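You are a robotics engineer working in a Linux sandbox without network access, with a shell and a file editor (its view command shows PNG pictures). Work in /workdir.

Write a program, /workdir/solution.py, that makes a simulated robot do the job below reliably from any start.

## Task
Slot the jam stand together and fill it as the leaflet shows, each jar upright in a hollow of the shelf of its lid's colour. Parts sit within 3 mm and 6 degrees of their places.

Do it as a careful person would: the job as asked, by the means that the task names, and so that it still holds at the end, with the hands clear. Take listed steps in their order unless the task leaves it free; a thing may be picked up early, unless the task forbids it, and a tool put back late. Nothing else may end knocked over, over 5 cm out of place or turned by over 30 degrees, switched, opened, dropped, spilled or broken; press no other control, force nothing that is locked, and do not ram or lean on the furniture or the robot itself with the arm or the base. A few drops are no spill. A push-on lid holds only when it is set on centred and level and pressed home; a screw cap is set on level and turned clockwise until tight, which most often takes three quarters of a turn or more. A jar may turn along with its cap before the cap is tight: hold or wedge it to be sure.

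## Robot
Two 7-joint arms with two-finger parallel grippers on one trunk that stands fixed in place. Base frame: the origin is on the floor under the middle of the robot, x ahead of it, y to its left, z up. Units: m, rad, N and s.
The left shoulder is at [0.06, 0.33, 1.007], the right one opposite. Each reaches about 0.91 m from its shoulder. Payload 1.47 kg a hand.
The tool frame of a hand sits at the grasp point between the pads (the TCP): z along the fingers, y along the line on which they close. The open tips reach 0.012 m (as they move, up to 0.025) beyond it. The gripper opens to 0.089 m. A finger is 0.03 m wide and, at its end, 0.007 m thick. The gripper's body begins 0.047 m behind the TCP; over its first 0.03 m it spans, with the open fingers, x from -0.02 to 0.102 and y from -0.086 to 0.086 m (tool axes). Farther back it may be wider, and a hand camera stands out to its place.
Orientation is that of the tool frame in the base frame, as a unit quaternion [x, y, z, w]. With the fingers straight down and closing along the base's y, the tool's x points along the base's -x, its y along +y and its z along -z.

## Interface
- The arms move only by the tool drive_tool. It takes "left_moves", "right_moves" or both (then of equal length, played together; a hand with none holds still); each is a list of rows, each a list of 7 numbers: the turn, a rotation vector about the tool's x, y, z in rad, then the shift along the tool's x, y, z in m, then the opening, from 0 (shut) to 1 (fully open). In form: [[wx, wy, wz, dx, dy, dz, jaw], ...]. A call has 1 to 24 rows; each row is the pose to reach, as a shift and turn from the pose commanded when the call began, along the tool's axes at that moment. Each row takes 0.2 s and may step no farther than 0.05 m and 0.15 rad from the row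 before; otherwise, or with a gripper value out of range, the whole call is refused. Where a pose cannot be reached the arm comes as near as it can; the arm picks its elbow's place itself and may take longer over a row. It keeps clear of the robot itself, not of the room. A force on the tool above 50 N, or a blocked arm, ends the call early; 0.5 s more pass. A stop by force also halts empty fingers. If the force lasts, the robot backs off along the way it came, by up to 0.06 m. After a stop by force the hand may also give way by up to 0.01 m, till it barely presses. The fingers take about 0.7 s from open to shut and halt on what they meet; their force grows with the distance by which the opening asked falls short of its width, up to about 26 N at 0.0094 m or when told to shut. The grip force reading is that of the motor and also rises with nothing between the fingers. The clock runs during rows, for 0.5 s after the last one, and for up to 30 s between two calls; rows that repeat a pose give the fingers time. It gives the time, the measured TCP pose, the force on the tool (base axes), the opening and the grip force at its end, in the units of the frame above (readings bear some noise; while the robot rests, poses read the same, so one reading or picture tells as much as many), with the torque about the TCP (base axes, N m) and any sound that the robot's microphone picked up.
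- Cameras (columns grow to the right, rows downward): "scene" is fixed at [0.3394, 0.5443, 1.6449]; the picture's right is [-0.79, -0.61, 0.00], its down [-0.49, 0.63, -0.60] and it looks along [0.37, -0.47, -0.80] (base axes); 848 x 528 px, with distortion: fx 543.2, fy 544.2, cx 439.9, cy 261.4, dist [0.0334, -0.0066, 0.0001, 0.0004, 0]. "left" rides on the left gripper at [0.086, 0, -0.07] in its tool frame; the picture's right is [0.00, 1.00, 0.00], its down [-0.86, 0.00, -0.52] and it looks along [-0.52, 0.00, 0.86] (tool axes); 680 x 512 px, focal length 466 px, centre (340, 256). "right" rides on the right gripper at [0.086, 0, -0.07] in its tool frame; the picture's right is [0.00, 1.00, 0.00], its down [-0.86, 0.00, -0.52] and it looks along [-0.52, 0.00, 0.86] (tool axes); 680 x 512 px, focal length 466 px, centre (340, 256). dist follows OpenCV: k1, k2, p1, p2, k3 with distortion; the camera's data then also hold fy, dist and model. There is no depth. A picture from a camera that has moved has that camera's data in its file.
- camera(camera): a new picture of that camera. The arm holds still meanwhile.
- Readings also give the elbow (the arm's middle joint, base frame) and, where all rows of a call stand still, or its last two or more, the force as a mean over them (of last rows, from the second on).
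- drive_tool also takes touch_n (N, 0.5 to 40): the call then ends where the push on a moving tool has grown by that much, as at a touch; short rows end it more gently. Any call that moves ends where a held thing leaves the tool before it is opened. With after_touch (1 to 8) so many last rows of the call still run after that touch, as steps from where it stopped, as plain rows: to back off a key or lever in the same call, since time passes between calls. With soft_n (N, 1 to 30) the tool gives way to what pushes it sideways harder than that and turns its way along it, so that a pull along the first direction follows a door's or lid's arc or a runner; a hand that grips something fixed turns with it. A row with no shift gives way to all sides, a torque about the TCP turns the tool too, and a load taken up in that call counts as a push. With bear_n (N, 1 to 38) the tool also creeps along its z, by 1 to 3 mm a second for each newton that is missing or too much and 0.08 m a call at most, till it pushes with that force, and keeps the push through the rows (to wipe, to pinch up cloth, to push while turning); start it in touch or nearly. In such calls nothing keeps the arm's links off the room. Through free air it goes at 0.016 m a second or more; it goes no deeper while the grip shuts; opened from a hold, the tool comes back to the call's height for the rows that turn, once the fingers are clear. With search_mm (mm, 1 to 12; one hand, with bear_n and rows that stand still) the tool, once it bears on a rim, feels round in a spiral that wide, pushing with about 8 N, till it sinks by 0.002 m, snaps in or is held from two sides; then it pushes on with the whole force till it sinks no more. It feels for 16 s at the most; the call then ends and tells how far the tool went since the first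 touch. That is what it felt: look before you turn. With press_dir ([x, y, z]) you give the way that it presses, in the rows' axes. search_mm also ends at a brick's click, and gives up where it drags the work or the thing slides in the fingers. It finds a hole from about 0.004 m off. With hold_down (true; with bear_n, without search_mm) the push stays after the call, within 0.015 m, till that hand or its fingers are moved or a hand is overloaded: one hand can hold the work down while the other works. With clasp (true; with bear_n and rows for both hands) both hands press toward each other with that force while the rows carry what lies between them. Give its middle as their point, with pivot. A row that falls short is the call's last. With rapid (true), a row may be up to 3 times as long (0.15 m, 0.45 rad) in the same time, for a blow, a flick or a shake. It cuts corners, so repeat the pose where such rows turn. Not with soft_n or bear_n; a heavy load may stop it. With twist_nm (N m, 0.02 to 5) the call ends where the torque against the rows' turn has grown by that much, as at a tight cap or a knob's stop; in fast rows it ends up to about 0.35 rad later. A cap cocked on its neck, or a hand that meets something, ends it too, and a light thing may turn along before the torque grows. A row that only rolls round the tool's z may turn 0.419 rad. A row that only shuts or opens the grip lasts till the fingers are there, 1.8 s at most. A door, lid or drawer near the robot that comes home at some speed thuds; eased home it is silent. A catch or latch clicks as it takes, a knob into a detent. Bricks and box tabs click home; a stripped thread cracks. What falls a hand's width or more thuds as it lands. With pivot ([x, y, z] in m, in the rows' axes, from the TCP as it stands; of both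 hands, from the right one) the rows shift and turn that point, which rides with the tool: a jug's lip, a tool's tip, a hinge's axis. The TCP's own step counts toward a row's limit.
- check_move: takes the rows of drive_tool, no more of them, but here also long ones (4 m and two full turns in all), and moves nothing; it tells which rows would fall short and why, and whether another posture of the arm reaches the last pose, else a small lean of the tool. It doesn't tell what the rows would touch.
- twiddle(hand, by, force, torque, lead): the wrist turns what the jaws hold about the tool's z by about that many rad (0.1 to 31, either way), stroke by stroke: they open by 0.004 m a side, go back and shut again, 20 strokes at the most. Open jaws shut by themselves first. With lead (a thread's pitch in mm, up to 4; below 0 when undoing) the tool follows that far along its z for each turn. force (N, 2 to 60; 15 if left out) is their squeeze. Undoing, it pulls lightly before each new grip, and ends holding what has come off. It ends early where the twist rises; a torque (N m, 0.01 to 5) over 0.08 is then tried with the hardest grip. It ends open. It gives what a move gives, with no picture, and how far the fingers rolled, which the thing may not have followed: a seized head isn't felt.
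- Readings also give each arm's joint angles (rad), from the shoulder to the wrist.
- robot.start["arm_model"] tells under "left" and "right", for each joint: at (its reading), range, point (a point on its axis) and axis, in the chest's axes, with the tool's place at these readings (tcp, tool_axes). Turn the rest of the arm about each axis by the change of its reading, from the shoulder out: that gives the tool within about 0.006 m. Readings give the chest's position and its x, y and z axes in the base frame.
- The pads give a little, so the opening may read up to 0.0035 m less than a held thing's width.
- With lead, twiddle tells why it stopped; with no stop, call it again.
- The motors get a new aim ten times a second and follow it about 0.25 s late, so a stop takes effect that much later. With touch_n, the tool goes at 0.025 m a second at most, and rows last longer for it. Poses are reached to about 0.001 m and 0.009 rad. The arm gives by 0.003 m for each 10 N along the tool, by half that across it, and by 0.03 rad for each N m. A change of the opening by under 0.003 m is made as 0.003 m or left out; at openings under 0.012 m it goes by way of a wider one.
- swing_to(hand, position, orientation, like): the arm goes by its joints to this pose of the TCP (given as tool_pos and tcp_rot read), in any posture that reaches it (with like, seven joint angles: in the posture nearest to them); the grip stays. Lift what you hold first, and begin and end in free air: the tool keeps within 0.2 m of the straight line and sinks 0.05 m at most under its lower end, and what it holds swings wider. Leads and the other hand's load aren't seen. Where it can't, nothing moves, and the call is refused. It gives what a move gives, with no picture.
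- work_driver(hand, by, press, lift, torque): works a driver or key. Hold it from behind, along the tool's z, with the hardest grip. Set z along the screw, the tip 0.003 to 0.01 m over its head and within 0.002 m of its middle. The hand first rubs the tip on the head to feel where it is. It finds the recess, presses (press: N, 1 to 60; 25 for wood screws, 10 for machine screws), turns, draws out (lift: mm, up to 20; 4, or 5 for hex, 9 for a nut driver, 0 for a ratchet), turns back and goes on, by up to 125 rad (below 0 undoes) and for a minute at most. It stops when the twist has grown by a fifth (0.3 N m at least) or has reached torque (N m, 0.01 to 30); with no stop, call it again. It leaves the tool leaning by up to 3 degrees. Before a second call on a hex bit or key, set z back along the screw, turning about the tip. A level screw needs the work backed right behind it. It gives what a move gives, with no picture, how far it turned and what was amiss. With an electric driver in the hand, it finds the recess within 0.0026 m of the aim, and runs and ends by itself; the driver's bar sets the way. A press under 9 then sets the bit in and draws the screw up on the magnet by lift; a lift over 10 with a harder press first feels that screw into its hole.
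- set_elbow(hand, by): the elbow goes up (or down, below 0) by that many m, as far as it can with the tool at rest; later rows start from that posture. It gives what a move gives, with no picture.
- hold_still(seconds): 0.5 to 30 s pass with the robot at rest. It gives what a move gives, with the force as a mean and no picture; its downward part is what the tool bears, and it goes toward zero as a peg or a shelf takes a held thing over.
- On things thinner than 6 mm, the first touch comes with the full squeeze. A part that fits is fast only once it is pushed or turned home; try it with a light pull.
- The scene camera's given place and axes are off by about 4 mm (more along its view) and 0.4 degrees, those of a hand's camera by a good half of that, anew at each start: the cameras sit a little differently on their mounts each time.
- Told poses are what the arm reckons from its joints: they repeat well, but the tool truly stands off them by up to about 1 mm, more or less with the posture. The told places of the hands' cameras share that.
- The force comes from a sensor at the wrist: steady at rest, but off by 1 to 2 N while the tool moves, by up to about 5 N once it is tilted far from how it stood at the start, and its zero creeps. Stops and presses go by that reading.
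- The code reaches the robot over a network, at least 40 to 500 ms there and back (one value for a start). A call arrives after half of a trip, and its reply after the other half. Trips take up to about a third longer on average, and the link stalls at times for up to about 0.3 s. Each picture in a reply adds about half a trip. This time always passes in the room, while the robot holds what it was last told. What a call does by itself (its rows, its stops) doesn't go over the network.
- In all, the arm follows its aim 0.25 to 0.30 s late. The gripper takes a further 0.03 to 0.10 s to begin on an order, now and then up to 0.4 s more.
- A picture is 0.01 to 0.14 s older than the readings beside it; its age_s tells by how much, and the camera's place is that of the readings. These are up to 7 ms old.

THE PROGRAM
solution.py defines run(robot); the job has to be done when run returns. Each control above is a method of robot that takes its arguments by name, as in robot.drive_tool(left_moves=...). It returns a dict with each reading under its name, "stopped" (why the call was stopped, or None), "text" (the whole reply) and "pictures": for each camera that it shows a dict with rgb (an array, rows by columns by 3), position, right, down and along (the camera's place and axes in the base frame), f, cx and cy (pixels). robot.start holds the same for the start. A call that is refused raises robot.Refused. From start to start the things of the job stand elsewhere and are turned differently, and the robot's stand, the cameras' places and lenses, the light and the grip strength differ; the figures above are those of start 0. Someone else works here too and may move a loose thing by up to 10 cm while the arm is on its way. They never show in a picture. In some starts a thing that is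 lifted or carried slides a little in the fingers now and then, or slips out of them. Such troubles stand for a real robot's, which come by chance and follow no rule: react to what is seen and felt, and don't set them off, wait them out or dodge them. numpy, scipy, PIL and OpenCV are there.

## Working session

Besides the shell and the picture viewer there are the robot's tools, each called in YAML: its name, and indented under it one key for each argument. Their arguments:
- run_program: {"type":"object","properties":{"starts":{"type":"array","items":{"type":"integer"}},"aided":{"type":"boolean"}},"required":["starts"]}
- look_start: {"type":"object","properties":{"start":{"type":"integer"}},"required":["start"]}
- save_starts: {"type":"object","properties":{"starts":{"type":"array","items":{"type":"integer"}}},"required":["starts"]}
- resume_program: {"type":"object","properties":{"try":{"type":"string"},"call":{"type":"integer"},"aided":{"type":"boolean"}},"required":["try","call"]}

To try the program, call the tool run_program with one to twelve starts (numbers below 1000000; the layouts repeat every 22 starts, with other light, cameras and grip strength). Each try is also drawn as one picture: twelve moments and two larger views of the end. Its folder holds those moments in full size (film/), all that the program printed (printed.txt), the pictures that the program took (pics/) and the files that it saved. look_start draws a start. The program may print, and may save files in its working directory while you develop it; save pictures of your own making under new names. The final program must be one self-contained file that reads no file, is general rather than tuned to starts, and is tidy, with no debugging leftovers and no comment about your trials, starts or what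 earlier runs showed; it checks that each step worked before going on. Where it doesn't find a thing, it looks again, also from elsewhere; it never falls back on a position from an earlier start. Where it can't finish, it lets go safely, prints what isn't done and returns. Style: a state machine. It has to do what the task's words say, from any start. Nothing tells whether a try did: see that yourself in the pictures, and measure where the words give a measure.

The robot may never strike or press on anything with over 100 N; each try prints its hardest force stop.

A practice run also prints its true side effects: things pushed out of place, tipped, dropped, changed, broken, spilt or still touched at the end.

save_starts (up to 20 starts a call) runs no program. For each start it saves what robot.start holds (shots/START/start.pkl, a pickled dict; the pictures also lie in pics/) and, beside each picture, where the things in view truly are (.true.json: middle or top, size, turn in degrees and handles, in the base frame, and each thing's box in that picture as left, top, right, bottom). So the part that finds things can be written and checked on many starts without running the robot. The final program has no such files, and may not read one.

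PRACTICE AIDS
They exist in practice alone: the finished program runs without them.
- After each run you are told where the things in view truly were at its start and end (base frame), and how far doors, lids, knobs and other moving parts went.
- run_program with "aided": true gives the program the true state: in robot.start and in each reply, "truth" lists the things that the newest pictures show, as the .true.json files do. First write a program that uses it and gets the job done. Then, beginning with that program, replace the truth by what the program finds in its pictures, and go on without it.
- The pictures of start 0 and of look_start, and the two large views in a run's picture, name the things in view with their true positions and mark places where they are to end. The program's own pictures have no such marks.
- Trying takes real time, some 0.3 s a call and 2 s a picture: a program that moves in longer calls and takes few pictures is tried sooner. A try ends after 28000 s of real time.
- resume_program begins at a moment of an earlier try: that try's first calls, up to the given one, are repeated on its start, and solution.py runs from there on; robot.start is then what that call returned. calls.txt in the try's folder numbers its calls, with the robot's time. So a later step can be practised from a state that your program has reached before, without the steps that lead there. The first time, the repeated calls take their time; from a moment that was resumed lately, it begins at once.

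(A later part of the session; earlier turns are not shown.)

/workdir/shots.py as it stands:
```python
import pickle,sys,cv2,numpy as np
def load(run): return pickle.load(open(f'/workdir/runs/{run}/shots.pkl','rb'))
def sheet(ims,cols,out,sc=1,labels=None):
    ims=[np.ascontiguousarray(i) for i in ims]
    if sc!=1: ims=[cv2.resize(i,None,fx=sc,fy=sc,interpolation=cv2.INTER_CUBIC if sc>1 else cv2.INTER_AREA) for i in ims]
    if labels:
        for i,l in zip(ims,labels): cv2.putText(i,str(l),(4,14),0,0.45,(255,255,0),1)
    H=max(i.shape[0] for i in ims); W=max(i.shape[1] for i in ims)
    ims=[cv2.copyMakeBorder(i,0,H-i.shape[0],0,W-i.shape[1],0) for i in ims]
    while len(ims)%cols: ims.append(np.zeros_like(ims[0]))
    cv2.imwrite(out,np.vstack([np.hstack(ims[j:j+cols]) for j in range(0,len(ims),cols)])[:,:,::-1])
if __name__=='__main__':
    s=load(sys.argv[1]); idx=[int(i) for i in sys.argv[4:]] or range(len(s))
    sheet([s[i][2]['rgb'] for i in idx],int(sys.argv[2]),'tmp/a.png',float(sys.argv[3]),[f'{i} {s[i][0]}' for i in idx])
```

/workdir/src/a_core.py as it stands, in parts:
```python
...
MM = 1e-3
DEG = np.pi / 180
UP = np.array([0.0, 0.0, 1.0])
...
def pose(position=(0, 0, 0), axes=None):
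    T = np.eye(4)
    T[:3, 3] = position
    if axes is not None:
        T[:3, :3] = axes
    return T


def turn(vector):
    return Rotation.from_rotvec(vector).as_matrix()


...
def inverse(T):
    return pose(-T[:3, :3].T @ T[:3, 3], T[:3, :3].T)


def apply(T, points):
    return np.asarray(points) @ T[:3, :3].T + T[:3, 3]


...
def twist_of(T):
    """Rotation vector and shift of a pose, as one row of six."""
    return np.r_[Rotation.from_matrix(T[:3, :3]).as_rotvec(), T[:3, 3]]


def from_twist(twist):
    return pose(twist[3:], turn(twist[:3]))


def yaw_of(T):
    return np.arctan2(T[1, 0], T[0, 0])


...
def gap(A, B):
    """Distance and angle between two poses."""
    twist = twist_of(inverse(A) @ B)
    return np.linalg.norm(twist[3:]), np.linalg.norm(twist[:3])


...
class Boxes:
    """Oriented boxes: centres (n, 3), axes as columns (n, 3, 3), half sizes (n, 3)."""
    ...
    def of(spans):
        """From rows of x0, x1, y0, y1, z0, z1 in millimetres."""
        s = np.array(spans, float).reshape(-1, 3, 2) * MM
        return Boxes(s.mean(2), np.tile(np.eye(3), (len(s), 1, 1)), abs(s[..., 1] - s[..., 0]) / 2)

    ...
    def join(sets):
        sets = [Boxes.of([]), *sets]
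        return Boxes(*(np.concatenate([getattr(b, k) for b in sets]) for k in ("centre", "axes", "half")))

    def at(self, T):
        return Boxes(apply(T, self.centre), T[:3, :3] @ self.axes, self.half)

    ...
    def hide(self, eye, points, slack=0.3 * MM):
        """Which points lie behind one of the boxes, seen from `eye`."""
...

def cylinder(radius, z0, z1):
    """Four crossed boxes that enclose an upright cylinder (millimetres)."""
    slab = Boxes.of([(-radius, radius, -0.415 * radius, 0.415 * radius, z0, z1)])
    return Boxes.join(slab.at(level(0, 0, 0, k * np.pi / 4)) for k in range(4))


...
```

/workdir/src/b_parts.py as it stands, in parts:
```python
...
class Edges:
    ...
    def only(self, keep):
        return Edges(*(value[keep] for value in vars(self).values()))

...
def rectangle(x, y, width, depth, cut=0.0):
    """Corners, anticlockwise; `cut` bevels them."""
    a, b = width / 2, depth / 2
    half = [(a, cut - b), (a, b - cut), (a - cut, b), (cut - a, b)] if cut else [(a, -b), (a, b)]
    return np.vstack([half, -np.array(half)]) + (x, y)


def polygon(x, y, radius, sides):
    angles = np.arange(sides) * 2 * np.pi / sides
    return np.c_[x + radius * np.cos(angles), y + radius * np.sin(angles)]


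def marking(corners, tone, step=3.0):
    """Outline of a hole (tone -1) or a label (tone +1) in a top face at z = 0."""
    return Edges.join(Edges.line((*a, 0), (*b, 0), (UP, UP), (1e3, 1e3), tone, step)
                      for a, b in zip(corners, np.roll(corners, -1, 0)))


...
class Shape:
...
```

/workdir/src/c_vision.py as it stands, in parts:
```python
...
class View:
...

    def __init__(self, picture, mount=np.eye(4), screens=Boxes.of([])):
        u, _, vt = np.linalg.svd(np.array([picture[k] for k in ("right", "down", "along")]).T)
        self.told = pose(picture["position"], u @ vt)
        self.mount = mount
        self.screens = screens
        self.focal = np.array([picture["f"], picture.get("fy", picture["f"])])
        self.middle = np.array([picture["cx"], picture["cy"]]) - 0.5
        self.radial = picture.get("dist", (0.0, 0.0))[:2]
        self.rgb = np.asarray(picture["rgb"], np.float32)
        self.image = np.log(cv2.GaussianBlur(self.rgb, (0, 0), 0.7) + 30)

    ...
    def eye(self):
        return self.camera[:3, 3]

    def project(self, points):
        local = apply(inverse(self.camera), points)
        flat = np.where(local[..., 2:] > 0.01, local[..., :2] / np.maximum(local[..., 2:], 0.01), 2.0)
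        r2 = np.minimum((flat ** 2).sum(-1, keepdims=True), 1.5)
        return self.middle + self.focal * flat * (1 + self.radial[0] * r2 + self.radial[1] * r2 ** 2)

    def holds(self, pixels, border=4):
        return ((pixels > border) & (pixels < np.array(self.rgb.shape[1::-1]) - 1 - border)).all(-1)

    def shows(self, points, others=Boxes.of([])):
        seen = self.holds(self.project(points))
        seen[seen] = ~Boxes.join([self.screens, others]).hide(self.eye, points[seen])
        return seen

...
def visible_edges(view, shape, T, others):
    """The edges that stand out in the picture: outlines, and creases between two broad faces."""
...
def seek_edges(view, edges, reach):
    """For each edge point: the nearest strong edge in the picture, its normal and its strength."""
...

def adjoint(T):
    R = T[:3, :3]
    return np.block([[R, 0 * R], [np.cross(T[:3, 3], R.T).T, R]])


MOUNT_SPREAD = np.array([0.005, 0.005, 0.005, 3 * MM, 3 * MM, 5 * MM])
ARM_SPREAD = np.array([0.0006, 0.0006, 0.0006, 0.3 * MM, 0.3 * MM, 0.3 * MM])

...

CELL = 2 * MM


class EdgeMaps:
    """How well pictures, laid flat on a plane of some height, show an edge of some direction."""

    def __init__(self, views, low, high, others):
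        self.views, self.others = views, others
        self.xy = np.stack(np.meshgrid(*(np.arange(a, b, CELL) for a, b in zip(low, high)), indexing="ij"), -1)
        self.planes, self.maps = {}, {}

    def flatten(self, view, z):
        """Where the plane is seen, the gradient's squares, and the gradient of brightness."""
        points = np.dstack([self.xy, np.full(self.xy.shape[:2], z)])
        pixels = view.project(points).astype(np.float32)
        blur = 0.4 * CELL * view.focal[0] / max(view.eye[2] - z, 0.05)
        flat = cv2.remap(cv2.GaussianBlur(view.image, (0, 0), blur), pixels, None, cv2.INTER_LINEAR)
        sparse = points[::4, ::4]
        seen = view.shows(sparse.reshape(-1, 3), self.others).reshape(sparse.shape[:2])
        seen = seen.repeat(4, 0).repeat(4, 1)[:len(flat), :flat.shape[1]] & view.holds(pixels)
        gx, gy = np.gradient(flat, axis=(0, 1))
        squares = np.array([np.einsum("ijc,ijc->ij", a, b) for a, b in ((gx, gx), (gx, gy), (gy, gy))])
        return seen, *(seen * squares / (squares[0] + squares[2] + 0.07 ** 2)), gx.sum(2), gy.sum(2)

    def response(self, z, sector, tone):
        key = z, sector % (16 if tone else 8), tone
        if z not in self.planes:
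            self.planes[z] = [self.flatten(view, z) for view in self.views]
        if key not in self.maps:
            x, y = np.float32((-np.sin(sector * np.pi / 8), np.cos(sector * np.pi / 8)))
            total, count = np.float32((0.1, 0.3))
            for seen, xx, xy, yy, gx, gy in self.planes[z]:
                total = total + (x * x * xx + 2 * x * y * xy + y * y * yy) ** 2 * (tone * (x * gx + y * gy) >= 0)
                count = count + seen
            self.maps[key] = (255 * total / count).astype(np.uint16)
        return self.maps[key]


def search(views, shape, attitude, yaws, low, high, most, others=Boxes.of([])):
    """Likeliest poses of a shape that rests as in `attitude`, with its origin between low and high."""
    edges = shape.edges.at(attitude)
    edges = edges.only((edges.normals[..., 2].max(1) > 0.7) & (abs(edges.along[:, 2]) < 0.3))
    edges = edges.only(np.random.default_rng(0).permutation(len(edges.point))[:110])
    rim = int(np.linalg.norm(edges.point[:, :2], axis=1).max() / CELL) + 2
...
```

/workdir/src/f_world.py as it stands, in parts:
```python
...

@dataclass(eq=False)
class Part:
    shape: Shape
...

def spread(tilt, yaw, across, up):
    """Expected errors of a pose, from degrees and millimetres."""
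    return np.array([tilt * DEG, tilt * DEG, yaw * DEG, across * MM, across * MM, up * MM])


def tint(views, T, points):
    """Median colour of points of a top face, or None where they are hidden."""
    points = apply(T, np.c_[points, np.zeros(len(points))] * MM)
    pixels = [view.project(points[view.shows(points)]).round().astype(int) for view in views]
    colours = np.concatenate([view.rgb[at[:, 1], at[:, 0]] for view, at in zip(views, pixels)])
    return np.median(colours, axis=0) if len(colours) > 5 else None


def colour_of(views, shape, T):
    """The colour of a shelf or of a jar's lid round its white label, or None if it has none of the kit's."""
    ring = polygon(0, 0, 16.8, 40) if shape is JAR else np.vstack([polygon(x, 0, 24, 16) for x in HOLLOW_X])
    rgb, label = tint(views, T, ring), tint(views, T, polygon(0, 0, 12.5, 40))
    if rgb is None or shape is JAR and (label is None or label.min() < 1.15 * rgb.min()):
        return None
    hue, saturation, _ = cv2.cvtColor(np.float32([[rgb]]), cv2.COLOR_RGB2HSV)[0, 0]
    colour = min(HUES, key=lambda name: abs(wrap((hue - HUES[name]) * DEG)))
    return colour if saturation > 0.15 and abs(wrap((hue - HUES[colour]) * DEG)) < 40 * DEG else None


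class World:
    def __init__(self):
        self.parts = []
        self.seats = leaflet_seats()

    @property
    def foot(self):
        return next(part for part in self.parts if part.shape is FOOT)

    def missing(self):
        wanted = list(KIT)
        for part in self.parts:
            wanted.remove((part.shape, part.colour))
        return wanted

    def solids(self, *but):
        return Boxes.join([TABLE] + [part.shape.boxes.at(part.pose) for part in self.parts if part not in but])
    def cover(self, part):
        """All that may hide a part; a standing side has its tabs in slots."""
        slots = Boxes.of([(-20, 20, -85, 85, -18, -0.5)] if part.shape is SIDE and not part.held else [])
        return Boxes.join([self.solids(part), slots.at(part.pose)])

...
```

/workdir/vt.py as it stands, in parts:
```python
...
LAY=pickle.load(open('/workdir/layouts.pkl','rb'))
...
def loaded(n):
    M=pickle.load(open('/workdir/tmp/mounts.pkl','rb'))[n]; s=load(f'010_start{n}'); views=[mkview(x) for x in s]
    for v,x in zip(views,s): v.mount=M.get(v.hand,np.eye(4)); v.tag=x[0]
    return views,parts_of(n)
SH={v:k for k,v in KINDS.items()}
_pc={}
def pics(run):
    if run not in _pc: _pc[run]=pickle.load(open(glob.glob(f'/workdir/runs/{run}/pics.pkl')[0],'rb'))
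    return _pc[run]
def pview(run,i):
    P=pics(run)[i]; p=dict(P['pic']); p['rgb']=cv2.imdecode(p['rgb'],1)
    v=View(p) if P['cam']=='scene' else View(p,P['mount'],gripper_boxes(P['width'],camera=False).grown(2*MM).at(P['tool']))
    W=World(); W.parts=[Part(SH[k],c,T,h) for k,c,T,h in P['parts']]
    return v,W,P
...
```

View /workdir/tmp/a.png

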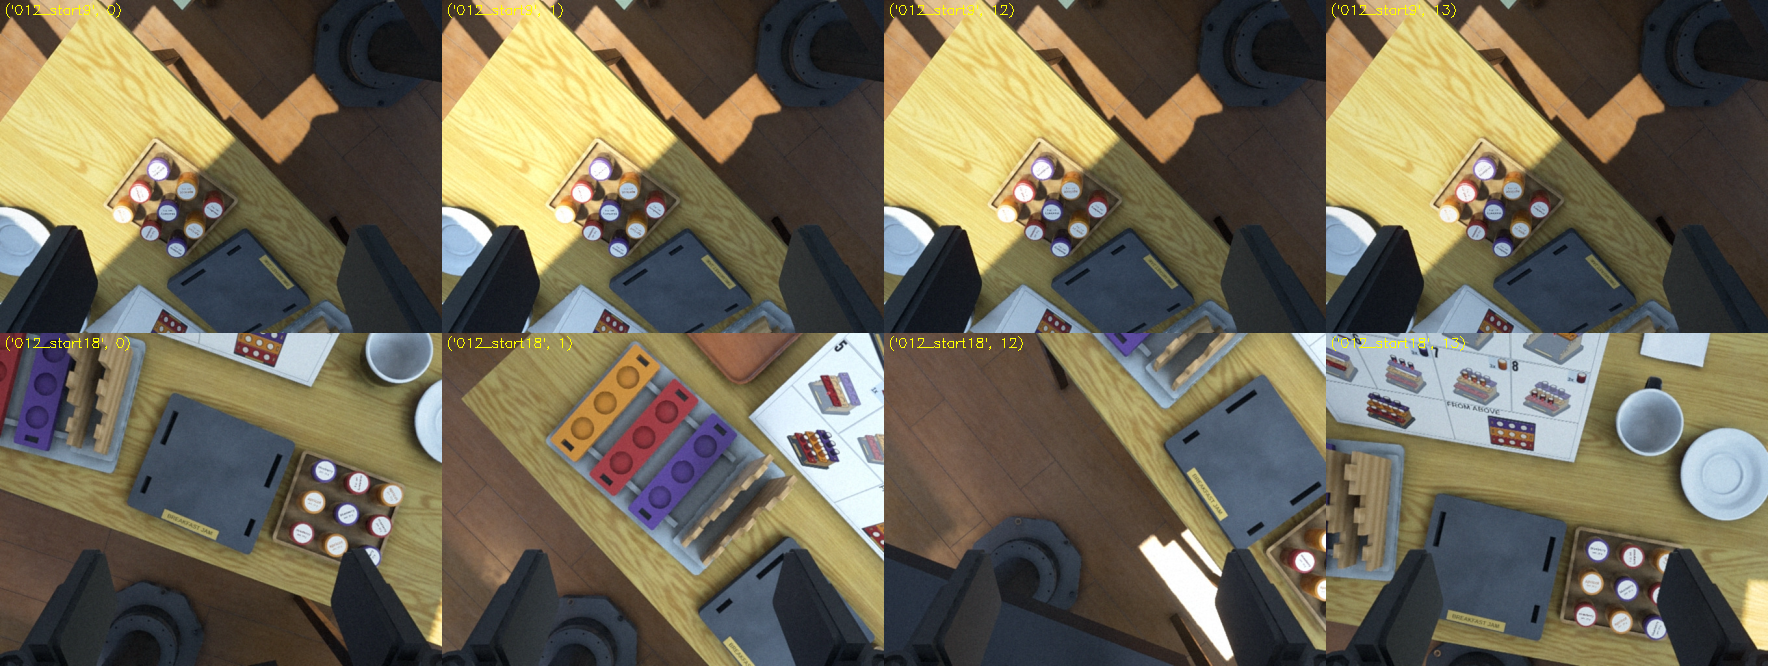

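```bash
cd /workdir && mkdir -p old && cp -r src old/src_012
python3 - <<'E'
s=open('src/a_core.py').read()
s=s.replace('''def cylinder(radius''','''NOTHING = Boxes.of([])


def cylinder(radius''').replace("sets = [Boxes.of([]), *sets]","sets = [NOTHING, *sets]")
s=s.replace('''def yaw_of(T):''','''def adjoint(T):
    """Carries a twist from T's own frame into the frame that T is given in."""
    R = T[:3, :3]
    return np.block([[R, 0 * R], [np.cross(T[:3, 3], R.T).T, R]])


def yaw_of(T):''')
open('src/a_core.py','w').write(s)

s=open('src/c_vision.py').read().replace("Boxes.of([])","NOTHING")
a=s.index('@dataclass\nclass Fit:'); b=s.index('MOUNT_SPREAD =')
s=s[:a]+'''def spread(tilt, yaw, across, up):
    """Expected errors of a pose as six twists in the base's axes, from degrees and millimetres."""
    return np.diag([tilt * DEG, tilt * DEG, yaw * DEG, across * MM, across * MM, up * MM])


def leverage(view, edges):
    """For each edge point, the level direction in which a shift of the part would show there."""
    across = np.cross(edges.along, edges.point - view.eye)
    return across[:, :2] / np.linalg.norm(across, axis=1, keepdims=True)


def firmness(view, shape, T, others):
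    """How many visible edge points hold a shape in the level direction in which the fewest do."""
    pulls = leverage(view, visible_edges(view, shape, T, others).at(T))
    return np.linalg.eigvalsh(pulls.T @ pulls)[0]


@dataclass
class Fit:
    """A measured pose, the share of its `count` edge points that agree, and the weight of its twists."""
    pose: np.ndarray
    support: float = 0.0
    count: int = 0
    information: np.ndarray = None


def fit(views, shape, guess, doubt, others=NOTHING, reaches=(8, 5, 3, 2, 2), draw=np.zeros(6)):
    """Lay a shape's edges on the pictures, beginning `draw` times the expected errors off the guess."""
    doubt = adjoint(pose(axes=guess[:3, :3].T)) @ doubt
    prior = np.linalg.inv(doubt @ doubt.T)
    T = guess @ from_twist(doubt @ draw)
    for reach in reaches:
        seen = [(view, visible_edges(view, shape, T, others)) for view in views]
        seen = [(view, edges) for view, edges in seen if len(edges.point) >= 12]
        if not seen:
            return Fit(guess)
        found, normal, strength = map(np.concatenate, zip(*(seek_edges(v, edges.at(T), reach) for v, edges in seen)))

        def misfit(P):
            return ((np.concatenate([v.project(apply(P, edges.point)) for v, edges in seen]) - found) * normal).sum(1)

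        error = misfit(T)
        J = np.array([misfit(T @ from_twist(step)) - error for step in np.eye(6) * 1e-5]).T / 1e-5
        for scale in (0.7, 0.45, 0.3, 0.3):
            weight = strength / (1 + (error / (scale * reach + 0.3)) ** 2) ** 2
            information = J.T @ (weight[:, None] * J)
            pull = J.T @ (weight * error) + prior @ twist_of(inverse(guess) @ T)
            T = T @ from_twist(-np.linalg.solve(information + prior, pull))
            error = misfit(T)
    zoom = np.concatenate([v.focal[0] / np.linalg.norm(edges.at(T).point - v.eye, axis=1) for v, edges in seen])
    agree = strength * (abs(error) < np.maximum(1.2, 0.25 * MM * zoom))
    pulls = (np.concatenate([leverage(v, edges.at(T)) for v, edges in seen]) @ polygon(0, 0, 1, 36).T) ** 2
    weakest = ((agree @ pulls + 2) / (pulls.sum(0) + 2)).min()
    return Fit(T, min(agree.mean(), weakest + 0.15), len(found), information)


def refit(views, shape, guess, doubt, others, starts=12, reaches=(8, 5, 3, 2, 2)):
    """A fit that starts again from round the guess where it fails to take hold."""
    best = fit(views, shape, guess, doubt, others, reaches)
    for draw in np.random.default_rng(0).normal(size=(starts, 6)):
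        if best.support > 0.78 or not best.count:
            break
        other = fit(views, shape, guess, doubt, others, reaches, draw)
        if other.support > best.support + 0.08:
            best = other
    return best


'''+s[b:]
a=s.index('CELL = 2 * MM')
s=s[:a]+'''class EdgeMaps:
    """How well pictures, laid flat on planes of some heights, show edges of each direction."""

    def __init__(self, views, area, cell, radius, others):
        self.views, self.cell, self.others = views, cell, others
        self.rim = int(radius / cell) + 2
        ticks = (np.arange(low - self.rim * cell, high + self.rim * cell, cell) for low, high in zip(*area))
        self.xy = np.stack(np.meshgrid(*ticks, indexing="ij"), -1)
        self.planes = {}

    def flatten(self, view, z):
        """Where the plane is seen, the gradient's squares, and the gradient of brightness."""
        points = np.dstack([self.xy, np.full(self.xy.shape[:2], z)])
        pixels = view.project(points).astype(np.float32)
        blur = 0.4 * self.cell * view.focal[0] / max(view.eye[2] - z, 0.05)
        flat = cv2.remap(cv2.GaussianBlur(view.image, (0, 0), blur), pixels, None, cv2.INTER_LINEAR)
        sparse = points[::3, ::3]
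        seen = view.shows(sparse.reshape(-1, 3), self.others).reshape(sparse.shape[:2])
        seen = seen.repeat(3, 0).repeat(3, 1)[:len(flat), :flat.shape[1]] & view.holds(pixels)
        gx, gy = np.gradient(flat, axis=(0, 1))
        squares = np.array([np.einsum("ijc,ijc->ij", a, b) for a, b in ((gx, gx), (gx, gy), (gy, gy))])
        return seen, *(seen * squares / (squares[0] + squares[2] + 0.07 ** 2)), gx.sum(2), gy.sum(2)

    def plane(self, storey):
        """Maps for 16 directions of edges that are brighter on their left, then for 8 of either tone."""
        if storey not in self.planes:
            total, count = np.zeros((16, *self.xy.shape[:2]), np.float32), np.float32(0.3)
            for view in self.views:
                seen, xx, xy, yy, gx, gy = self.flatten(view, storey * self.cell)
                count = count + seen
                for sector, (y, x) in enumerate(np.float32(polygon(0, 0, 1, 16)[:8] * (1, -1))):
                    strength = (x * x * xx + 2 * x * y * xy + y * y * yy) ** 2
                    rising = strength * (x * gx + y * gy > 0)
                    total[sector] += rising
                    total[sector + 8] += strength - rising
            self.planes[storey] = ((np.concatenate([total, total[:8] + total[8:]]) + 0.1) / count * 255).astype(np.uint8)
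        return self.planes[storey]

    def score(self, edges):
        """Mean strength of the edges, for each place of the area that they may be shifted to."""
        sector = np.round(np.arctan2(edges.along[:, 1], edges.along[:, 0]) * 8 / np.pi).astype(int)
        layers = np.where(edges.tone == 0, 16 + sector % 8, (sector + 8 * (edges.tone < 0)) % 16)
        cells = np.round(edges.point / self.cell).astype(int) + (self.rim, self.rim, 0)
        rows, columns = (size - 2 * self.rim for size in self.xy.shape[:2])
        total = np.zeros((rows, columns), np.uint16)
        for (i, j, storey), layer in zip(cells.tolist(), layers.tolist()):
            total += self.plane(storey)[layer, i:i + rows, j:j + columns]
        return total / np.float32(255 * len(cells))


def plan_view(shape, attitude, most=110):
    """A sample of the near-level edges that show from straight above."""
    edges = shape.edges.at(attitude)
    rise = edges.normals[..., 2]
    sharp = (rise.min(1) < 0.1) | (edges.widths.min(1) > MM)
    edges = edges.only((rise.max(1) >= 0.1) & sharp & (abs(edges.along[:, 2]) < 0.8))
    if not shape.convex:
        edges = edges.only(~shape.boxes.at(attitude).hide(attitude[:3, 3] + 10 * UP, edges.point))
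    return edges.only(np.random.default_rng(0).permutation(len(edges.point))[:most])


def search(maps, shape, attitudes, yaws, most):
    """Likeliest poses of a shape that rests in one of the attitudes, turned and shifted on the level."""
    places = maps.xy[maps.rim:-maps.rim, maps.rim:-maps.rim]
    best, choice, trials = np.zeros(places.shape[:2], np.float32), np.zeros(places.shape[:2], int), []
    for attitude in attitudes:
        edges = plan_view(shape, attitude)
        for turning in (level(0, 0, 0, yaw) for yaw in yaws):
            score = maps.score(edges.at(turning))
            choice[score > best] = len(trials)
            best = np.maximum(best, score)
            trials.append(turning @ attitude)
    poses = []
    while len(poses) < most and best.max() > 0.37:
        peak = np.unravel_index(best.argmax(), best.shape)
        poses.append(level(*places[peak], 0) @ trials[choice[peak]])
        best[abs(places - places[peak]).max(2) < 0.017] = 0
    return poses
'''
open('src/c_vision.py','w').write(s)
s=open('src/f_world.py').read()
a=s.index('def spread('); b=s.index('def tint(')
s=s[:a]+s[b:]
open('src/f_world.py','w').write(s)
E
cat > tmp/w7.py <<'E'
# support of true fits and of fits started off, + firmness
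exec(open('/workdir/vt.py').read())
import collections
R=collections.defaultdict(list); rng=np.random.default_rng(1)
for r in sys.argv[1:]:
    for i,P in enumerate(pics(r)):
        if P['state'] not in('approach','carry','check') or not P['fits']: continue
        v,W,_=pview(r,i)
        for k,g,T in P['fits'][:2]:
            c=[p for p in W.parts if p.shape is SH[k]]
            p=min(c,key=lambda p:0 if p.held and np.linalg.norm(g[:3,3]-P['tool'][:3,3])<.12 else gap(p.pose,g)[0])
            if p.held: p.pose=T
            cov=W.cover(p); f=fit([v],p.shape,T,spread(.2,.5,1,.5),cov)
            bad=[]
            for d in ((8,0),(0,8),(-14,0),(0,-14)):
                b=fit([v],p.shape,T@level(d[0]*MM,d[1]*MM,0),spread(.1,1,3,.4),cov)
                if gap(b.pose,f.pose)[0]>2*MM: bad.append(b.support)
            R[P['state'],k].append((f.support,max(bad,default=0),firmness(v,p.shape,f.pose,cov)))
            if f.support<.65: print(r,i,P['state'],k,f'{f.support:.2f} n{f.count}',end='; ')
    _pc.clear()
print()
for k,a in R.items(): a=np.array(a); print(k,len(a),'true',np.percentile(a[:,0],[0,10,50]),'false',np.percentile(a[:,1],[50,90,100]),'firm',np.percentile(a[:,2],[0,10,50]).round())
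E
python3 tmp/w7.py 012_start{2,6,10,11,12,13,15} 011_start{4,5,8}
```

```text
012_start2 31 carry foot 0.39 n44; 012_start2 33 check foot 0.51 n17; 012_start2 63 check foot 0.47 n38; 012_start2 69 check foot 0.50 n60; 012_start2 77 approach jar 0.13 n116; 012_start6 43 carry foot 0.00 n0; 012_start6 49 carry foot 0.40 n52; 012_start6 55 carry foot 0.00 n0; 012_start6 57 check foot 0.00 n0; 012_start6 59 approach jar 0.09 n114; 012_start10 31 carry foot 0.00 n0; 012_start10 33 check foot 0.00 n0; 012_start10 61 carry foot 0.00 n0; 012_start10 63 check foot 0.00 n0; 012_start10 65 approach jar 0.08 n116; 012_start12 37 carry shelf 0.32 n105; 012_start13 43 carry foot 0.59 n38; 012_start13 45 check foot 0.63 n38; 012_start13 59 approach jar 0.10 n115; 012_start15 35 carry foot 0.00 n0; 012_start15 37 check foot 0.00 n0; 012_start15 37 check shelf 0.35 n154; 011_start4 33 check foot 0.56 n101; 011_start8 15 check foot 0.63 n105; 011_start8 61 carry foot 0.00 n0; 011_start8 63 check foot 0.00 n0; 
('approach', 'side') 38 true [0.76 0.77 0.86] false [0.51 0.61 0.64] firm [18. 24. 27.]
('carry', 'side') 19 true [0.8  0.84 0.89] false [0.46 0.57 0.71] firm [ 8.  8. 15.]
('carry', 'foot') 60 true [0.   0.35 0.89] false [0.67 0.96 0.99] firm [-0.  0.  6.]
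('check', 'foot') 59 true [0.   0.49 0.86] false [0.62 0.91 0.97] firm [-0.  0. 17.]
('check', 'side') 17 true [0.76 0.87 0.93] false [0.53 0.67 0.73] firm [23. 25. 27.]
('approach', 'shelf') 46 true [0.87 0.93 0.97] false [0.33 0.41 0.46] firm [27. 28. 45.]
('carry', 'shelf') 23 true [0.32 0.85 0.95] false [0.29 0.33 0.38] firm [21. 21. 27.]
('check', 'shelf') 22 true [0.35 0.9  0.96] false [0.3  0.38 0.95] firm [40. 40. 47.]
('approach', 'jar') 52 true [0.08 0.83 0.93] false [0.3  0.39 0.41] firm [50. 50. 53.]
('carry', 'jar') 22 true [0.89 0.91 0.94] false [0.3  0.34 0.39] firm [35. 36. 37.]
('check', 'jar') 20 true [0.76 0.8  0.92] false [0.41 0.45 0.48] firm [43. 44. 44.]
```

```bash
cd /workdir && cat > tmp/w8.py <<'E'
exec(open('/workdir/vt.py').read())
print(LAY[4]['leaflet'])
for n in range(22):
    if 'leaflet' in LAY[n]:
        t=LAY[n]['leaflet'][0]; f=LAY[n]['slate foot'][0]; T=level(*t['centre'],t['yaw']*DEG)
        print(n,apply(inverse(T),f['centre'])[:2].round(2),t['foot_top_z'],end='; ')
def leaf(lean,w=420,h=297):
    A=pose(axes=turn(((90-lean)*DEG,0,0)))
    return Shape(marking(rectangle(0,0,w,h),1,8).at(A),Boxes.of([(-w/2,w/2,-h/2,h/2,-60,0)]).at(A),True)
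for n in (2,8,18):
    views,parts=loaded(n); t=LAY[n]['leaflet'][0]; T=level(*t['centre'],t['yaw']*DEG)
    vs=[v for v in views if v.tag!='scene']
    for lean in (24,25,26,27,28):
        f=fit(vs,leaf(lean),T,spread(.01,2,5,5)); print(n,lean,round(f.support,2),f.count,twist_of(inverse(T)@f.pose)*1e3)
ims=[draw(v,leaf(27),T,None,1) for v in views[:6]]; sheet(ims,3,'tmp/a.png',.7)
E
python3 tmp/w8.py
```

```text
Traceback (most recent call last):
  File "/workdir/tmp/w8.py", line 2, in <module>
    print(LAY[4]['leaflet'])
          ~~~~~~^^^^^^^^^^^
KeyError: 'leaflet'
```

View /workdir/tmp/a.png

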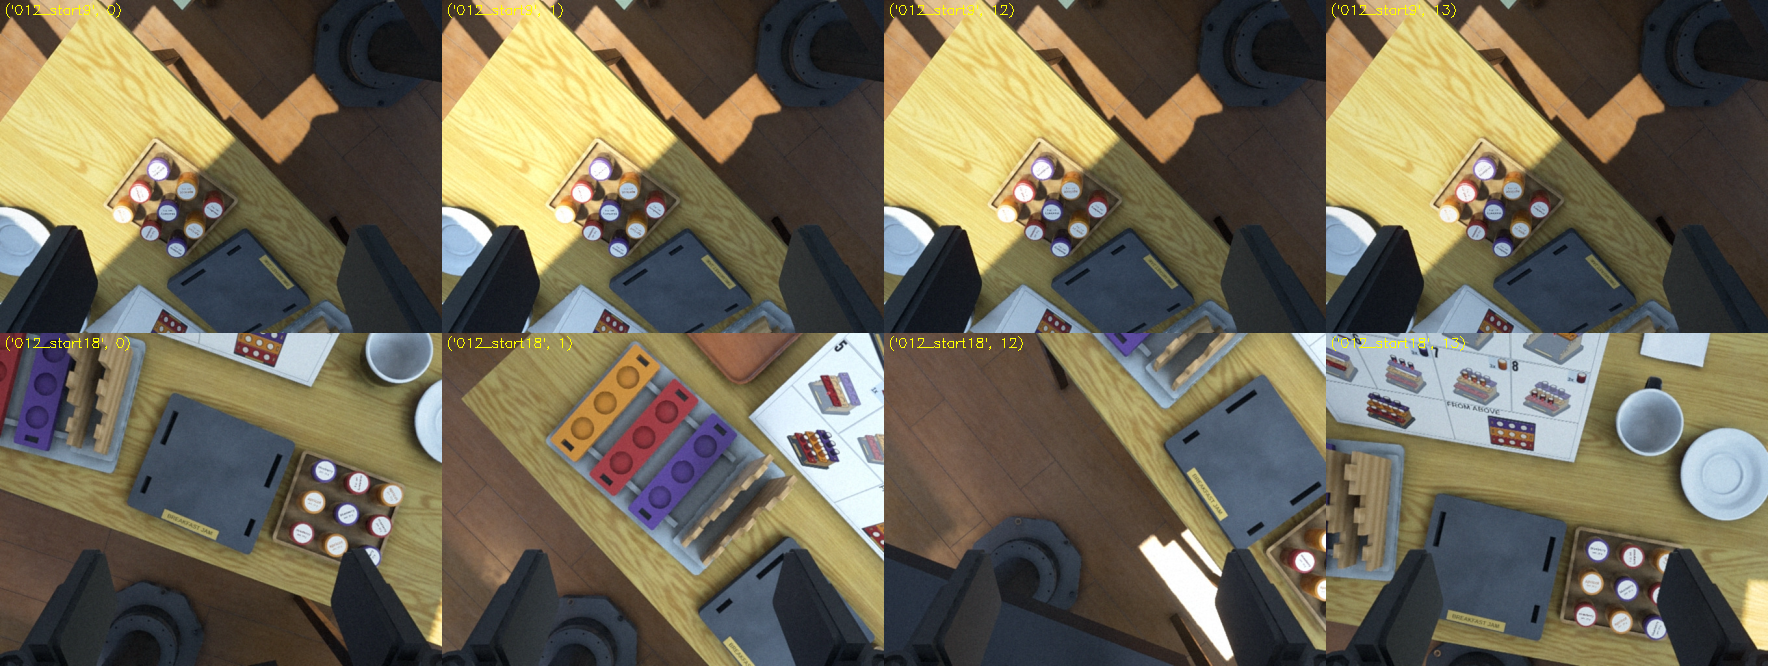

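```bash
cd /workdir && sed -i "s/^print(LAY\[4\]/print(LAY[2]/; s/for n in (2,8,18):/for n in [n for n in N10 if 'leaflet' in LAY[n]][:3]:/" tmp/w8.py && python3 tmp/w8.py
```

```text
[{'name': 'leaflet', 'centre': [0.649, 0.005, 0.883], 'size': [0.42, 0.193, 0.265], 'yaw': -89.0, 'tilt': 0, 'foot_top_z': [0.75, 1.015]}]
0 [ 0.07 -0.25] [0.75, 1.015]; 1 [ 0.11 -0.26] [0.75, 1.015]; 2 [ 0.06 -0.25] [0.75, 1.015]; 5 [ 0.06 -0.3 ] [0.75, 1.015]; 8 [ 0.1  -0.26] [0.75, 1.015]; 9 [ 0.05 -0.24] [0.75, 1.015]; 11 [ 0.07 -0.29] [0.75, 1.015]; 14 [ 0.06 -0.23] [0.75, 1.015]; 15 [ 0.07 -0.26] [0.75, 1.015]; 17 [ 0.04 -0.23] [0.75, 1.015]; 20 [ 0.08 -0.23] [0.75, 1.015]; 0 24 0.25 247 [-0.   -0.    2.16 -2.31 -5.69 14.08]
0 25 0.24 251 [-0.   -0.   14.55 -2.39 -5.04 13.65]
0 26 0.19 258 [-0.   -0.   13.51 -2.46 -5.27  9.94]
0 27 0.18 268 [-0.   -0.    4.93 -2.51 -5.32  6.03]
0 28 0.18 268 [-0.   -0.    5.91 -2.57 -3.49  5.6 ]
1 24 0.25 462 [ 0.    0.01  4.57 -0.35  1.7   2.7 ]
1 25 0.25 468 [-0.01  0.   -2.95 -0.18  3.25 -1.54]
1 26 0.21 466 [ 0.01  0.01  2.56 -0.28  2.12  0.23]
1 27 0.23 478 [-0.01 -0.01 -6.67 -0.03  0.17 -4.86]
1 28 0.24 483 [-0.    0.    1.47 -0.21  1.4  -7.23]
2 24 0.3 404 [-0.01 -0.01 -8.5   1.25 -3.64 12.62]
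2 25 0.2 424 [ 0.   -0.01  2.47  4.93  0.47  6.33]
2 26 0.21 435 [ 0.   -0.01 12.46  4.46  1.34  4.99]
2 27 0.18 457 [ 0.01 -0.   -0.71  1.17 -0.26 -1.73]
2 28 0.19 466 [-0.01 -0.   15.5  -0.81  1.19 -1.5 ]
```

```bash
cd /workdir && sed -i "2,6d" tmp/w8.py && sed -i "s/T=level(\*t\['centre'\],t\['yaw'\]\*DEG)$/T=level(*t['centre'],t['yaw']*DEG)@level(0,-0.029,0)/; s/(24,25,26,27,28)/(26,27,28,29,30)/" tmp/w8.py && python3 tmp/w8.py
```

```text
0 26 0.81 311 [-0.    0.01  5.76  0.01 -1.95  5.65]
0 27 0.81 310 [-0.    0.01  5.75  0.03  0.27  4.68]
0 28 0.81 307 [-0.    0.01  5.77  0.02  2.45  3.7 ]
0 29 0.82 307 [-0.    0.02  5.77  0.01  4.56  2.77]
0 30 0.85 307 [ 0.    0.02  5.77 -0.01  6.62  1.84]
1 26 0.72 510 [ 0.04 -0.01  2.61 -0.07 -3.18  7.47]
1 27 0.72 511 [ 0.01 -0.    2.84 -0.09 -0.79  6.2 ]
1 28 0.72 511 [-0.   -0.01  2.7  -0.09  1.53  4.97]
1 29 0.76 512 [-0.02  0.01  2.76 -0.06  3.92  3.51]
1 30 0.8 511 [ 0.05 -0.07  1.54 -0.03  5.79  3.05]
2 26 0.52 453 [-0.01 -0.   -1.65 -0.92 -1.87  6.57]
2 27 0.53 461 [-0.04 -0.02 -1.69 -2.62  0.47  5.44]
2 28 0.54 468 [-0.04 -0.03 -1.65 -1.84  2.8   4.15]
2 29 0.74 475 [-0.03 -0.03 -1.27 -1.2   5.05  2.93]
2 30 0.35 513 [  0.03   0.05  -6.81   0.21   2.7  -10.3 ]
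```

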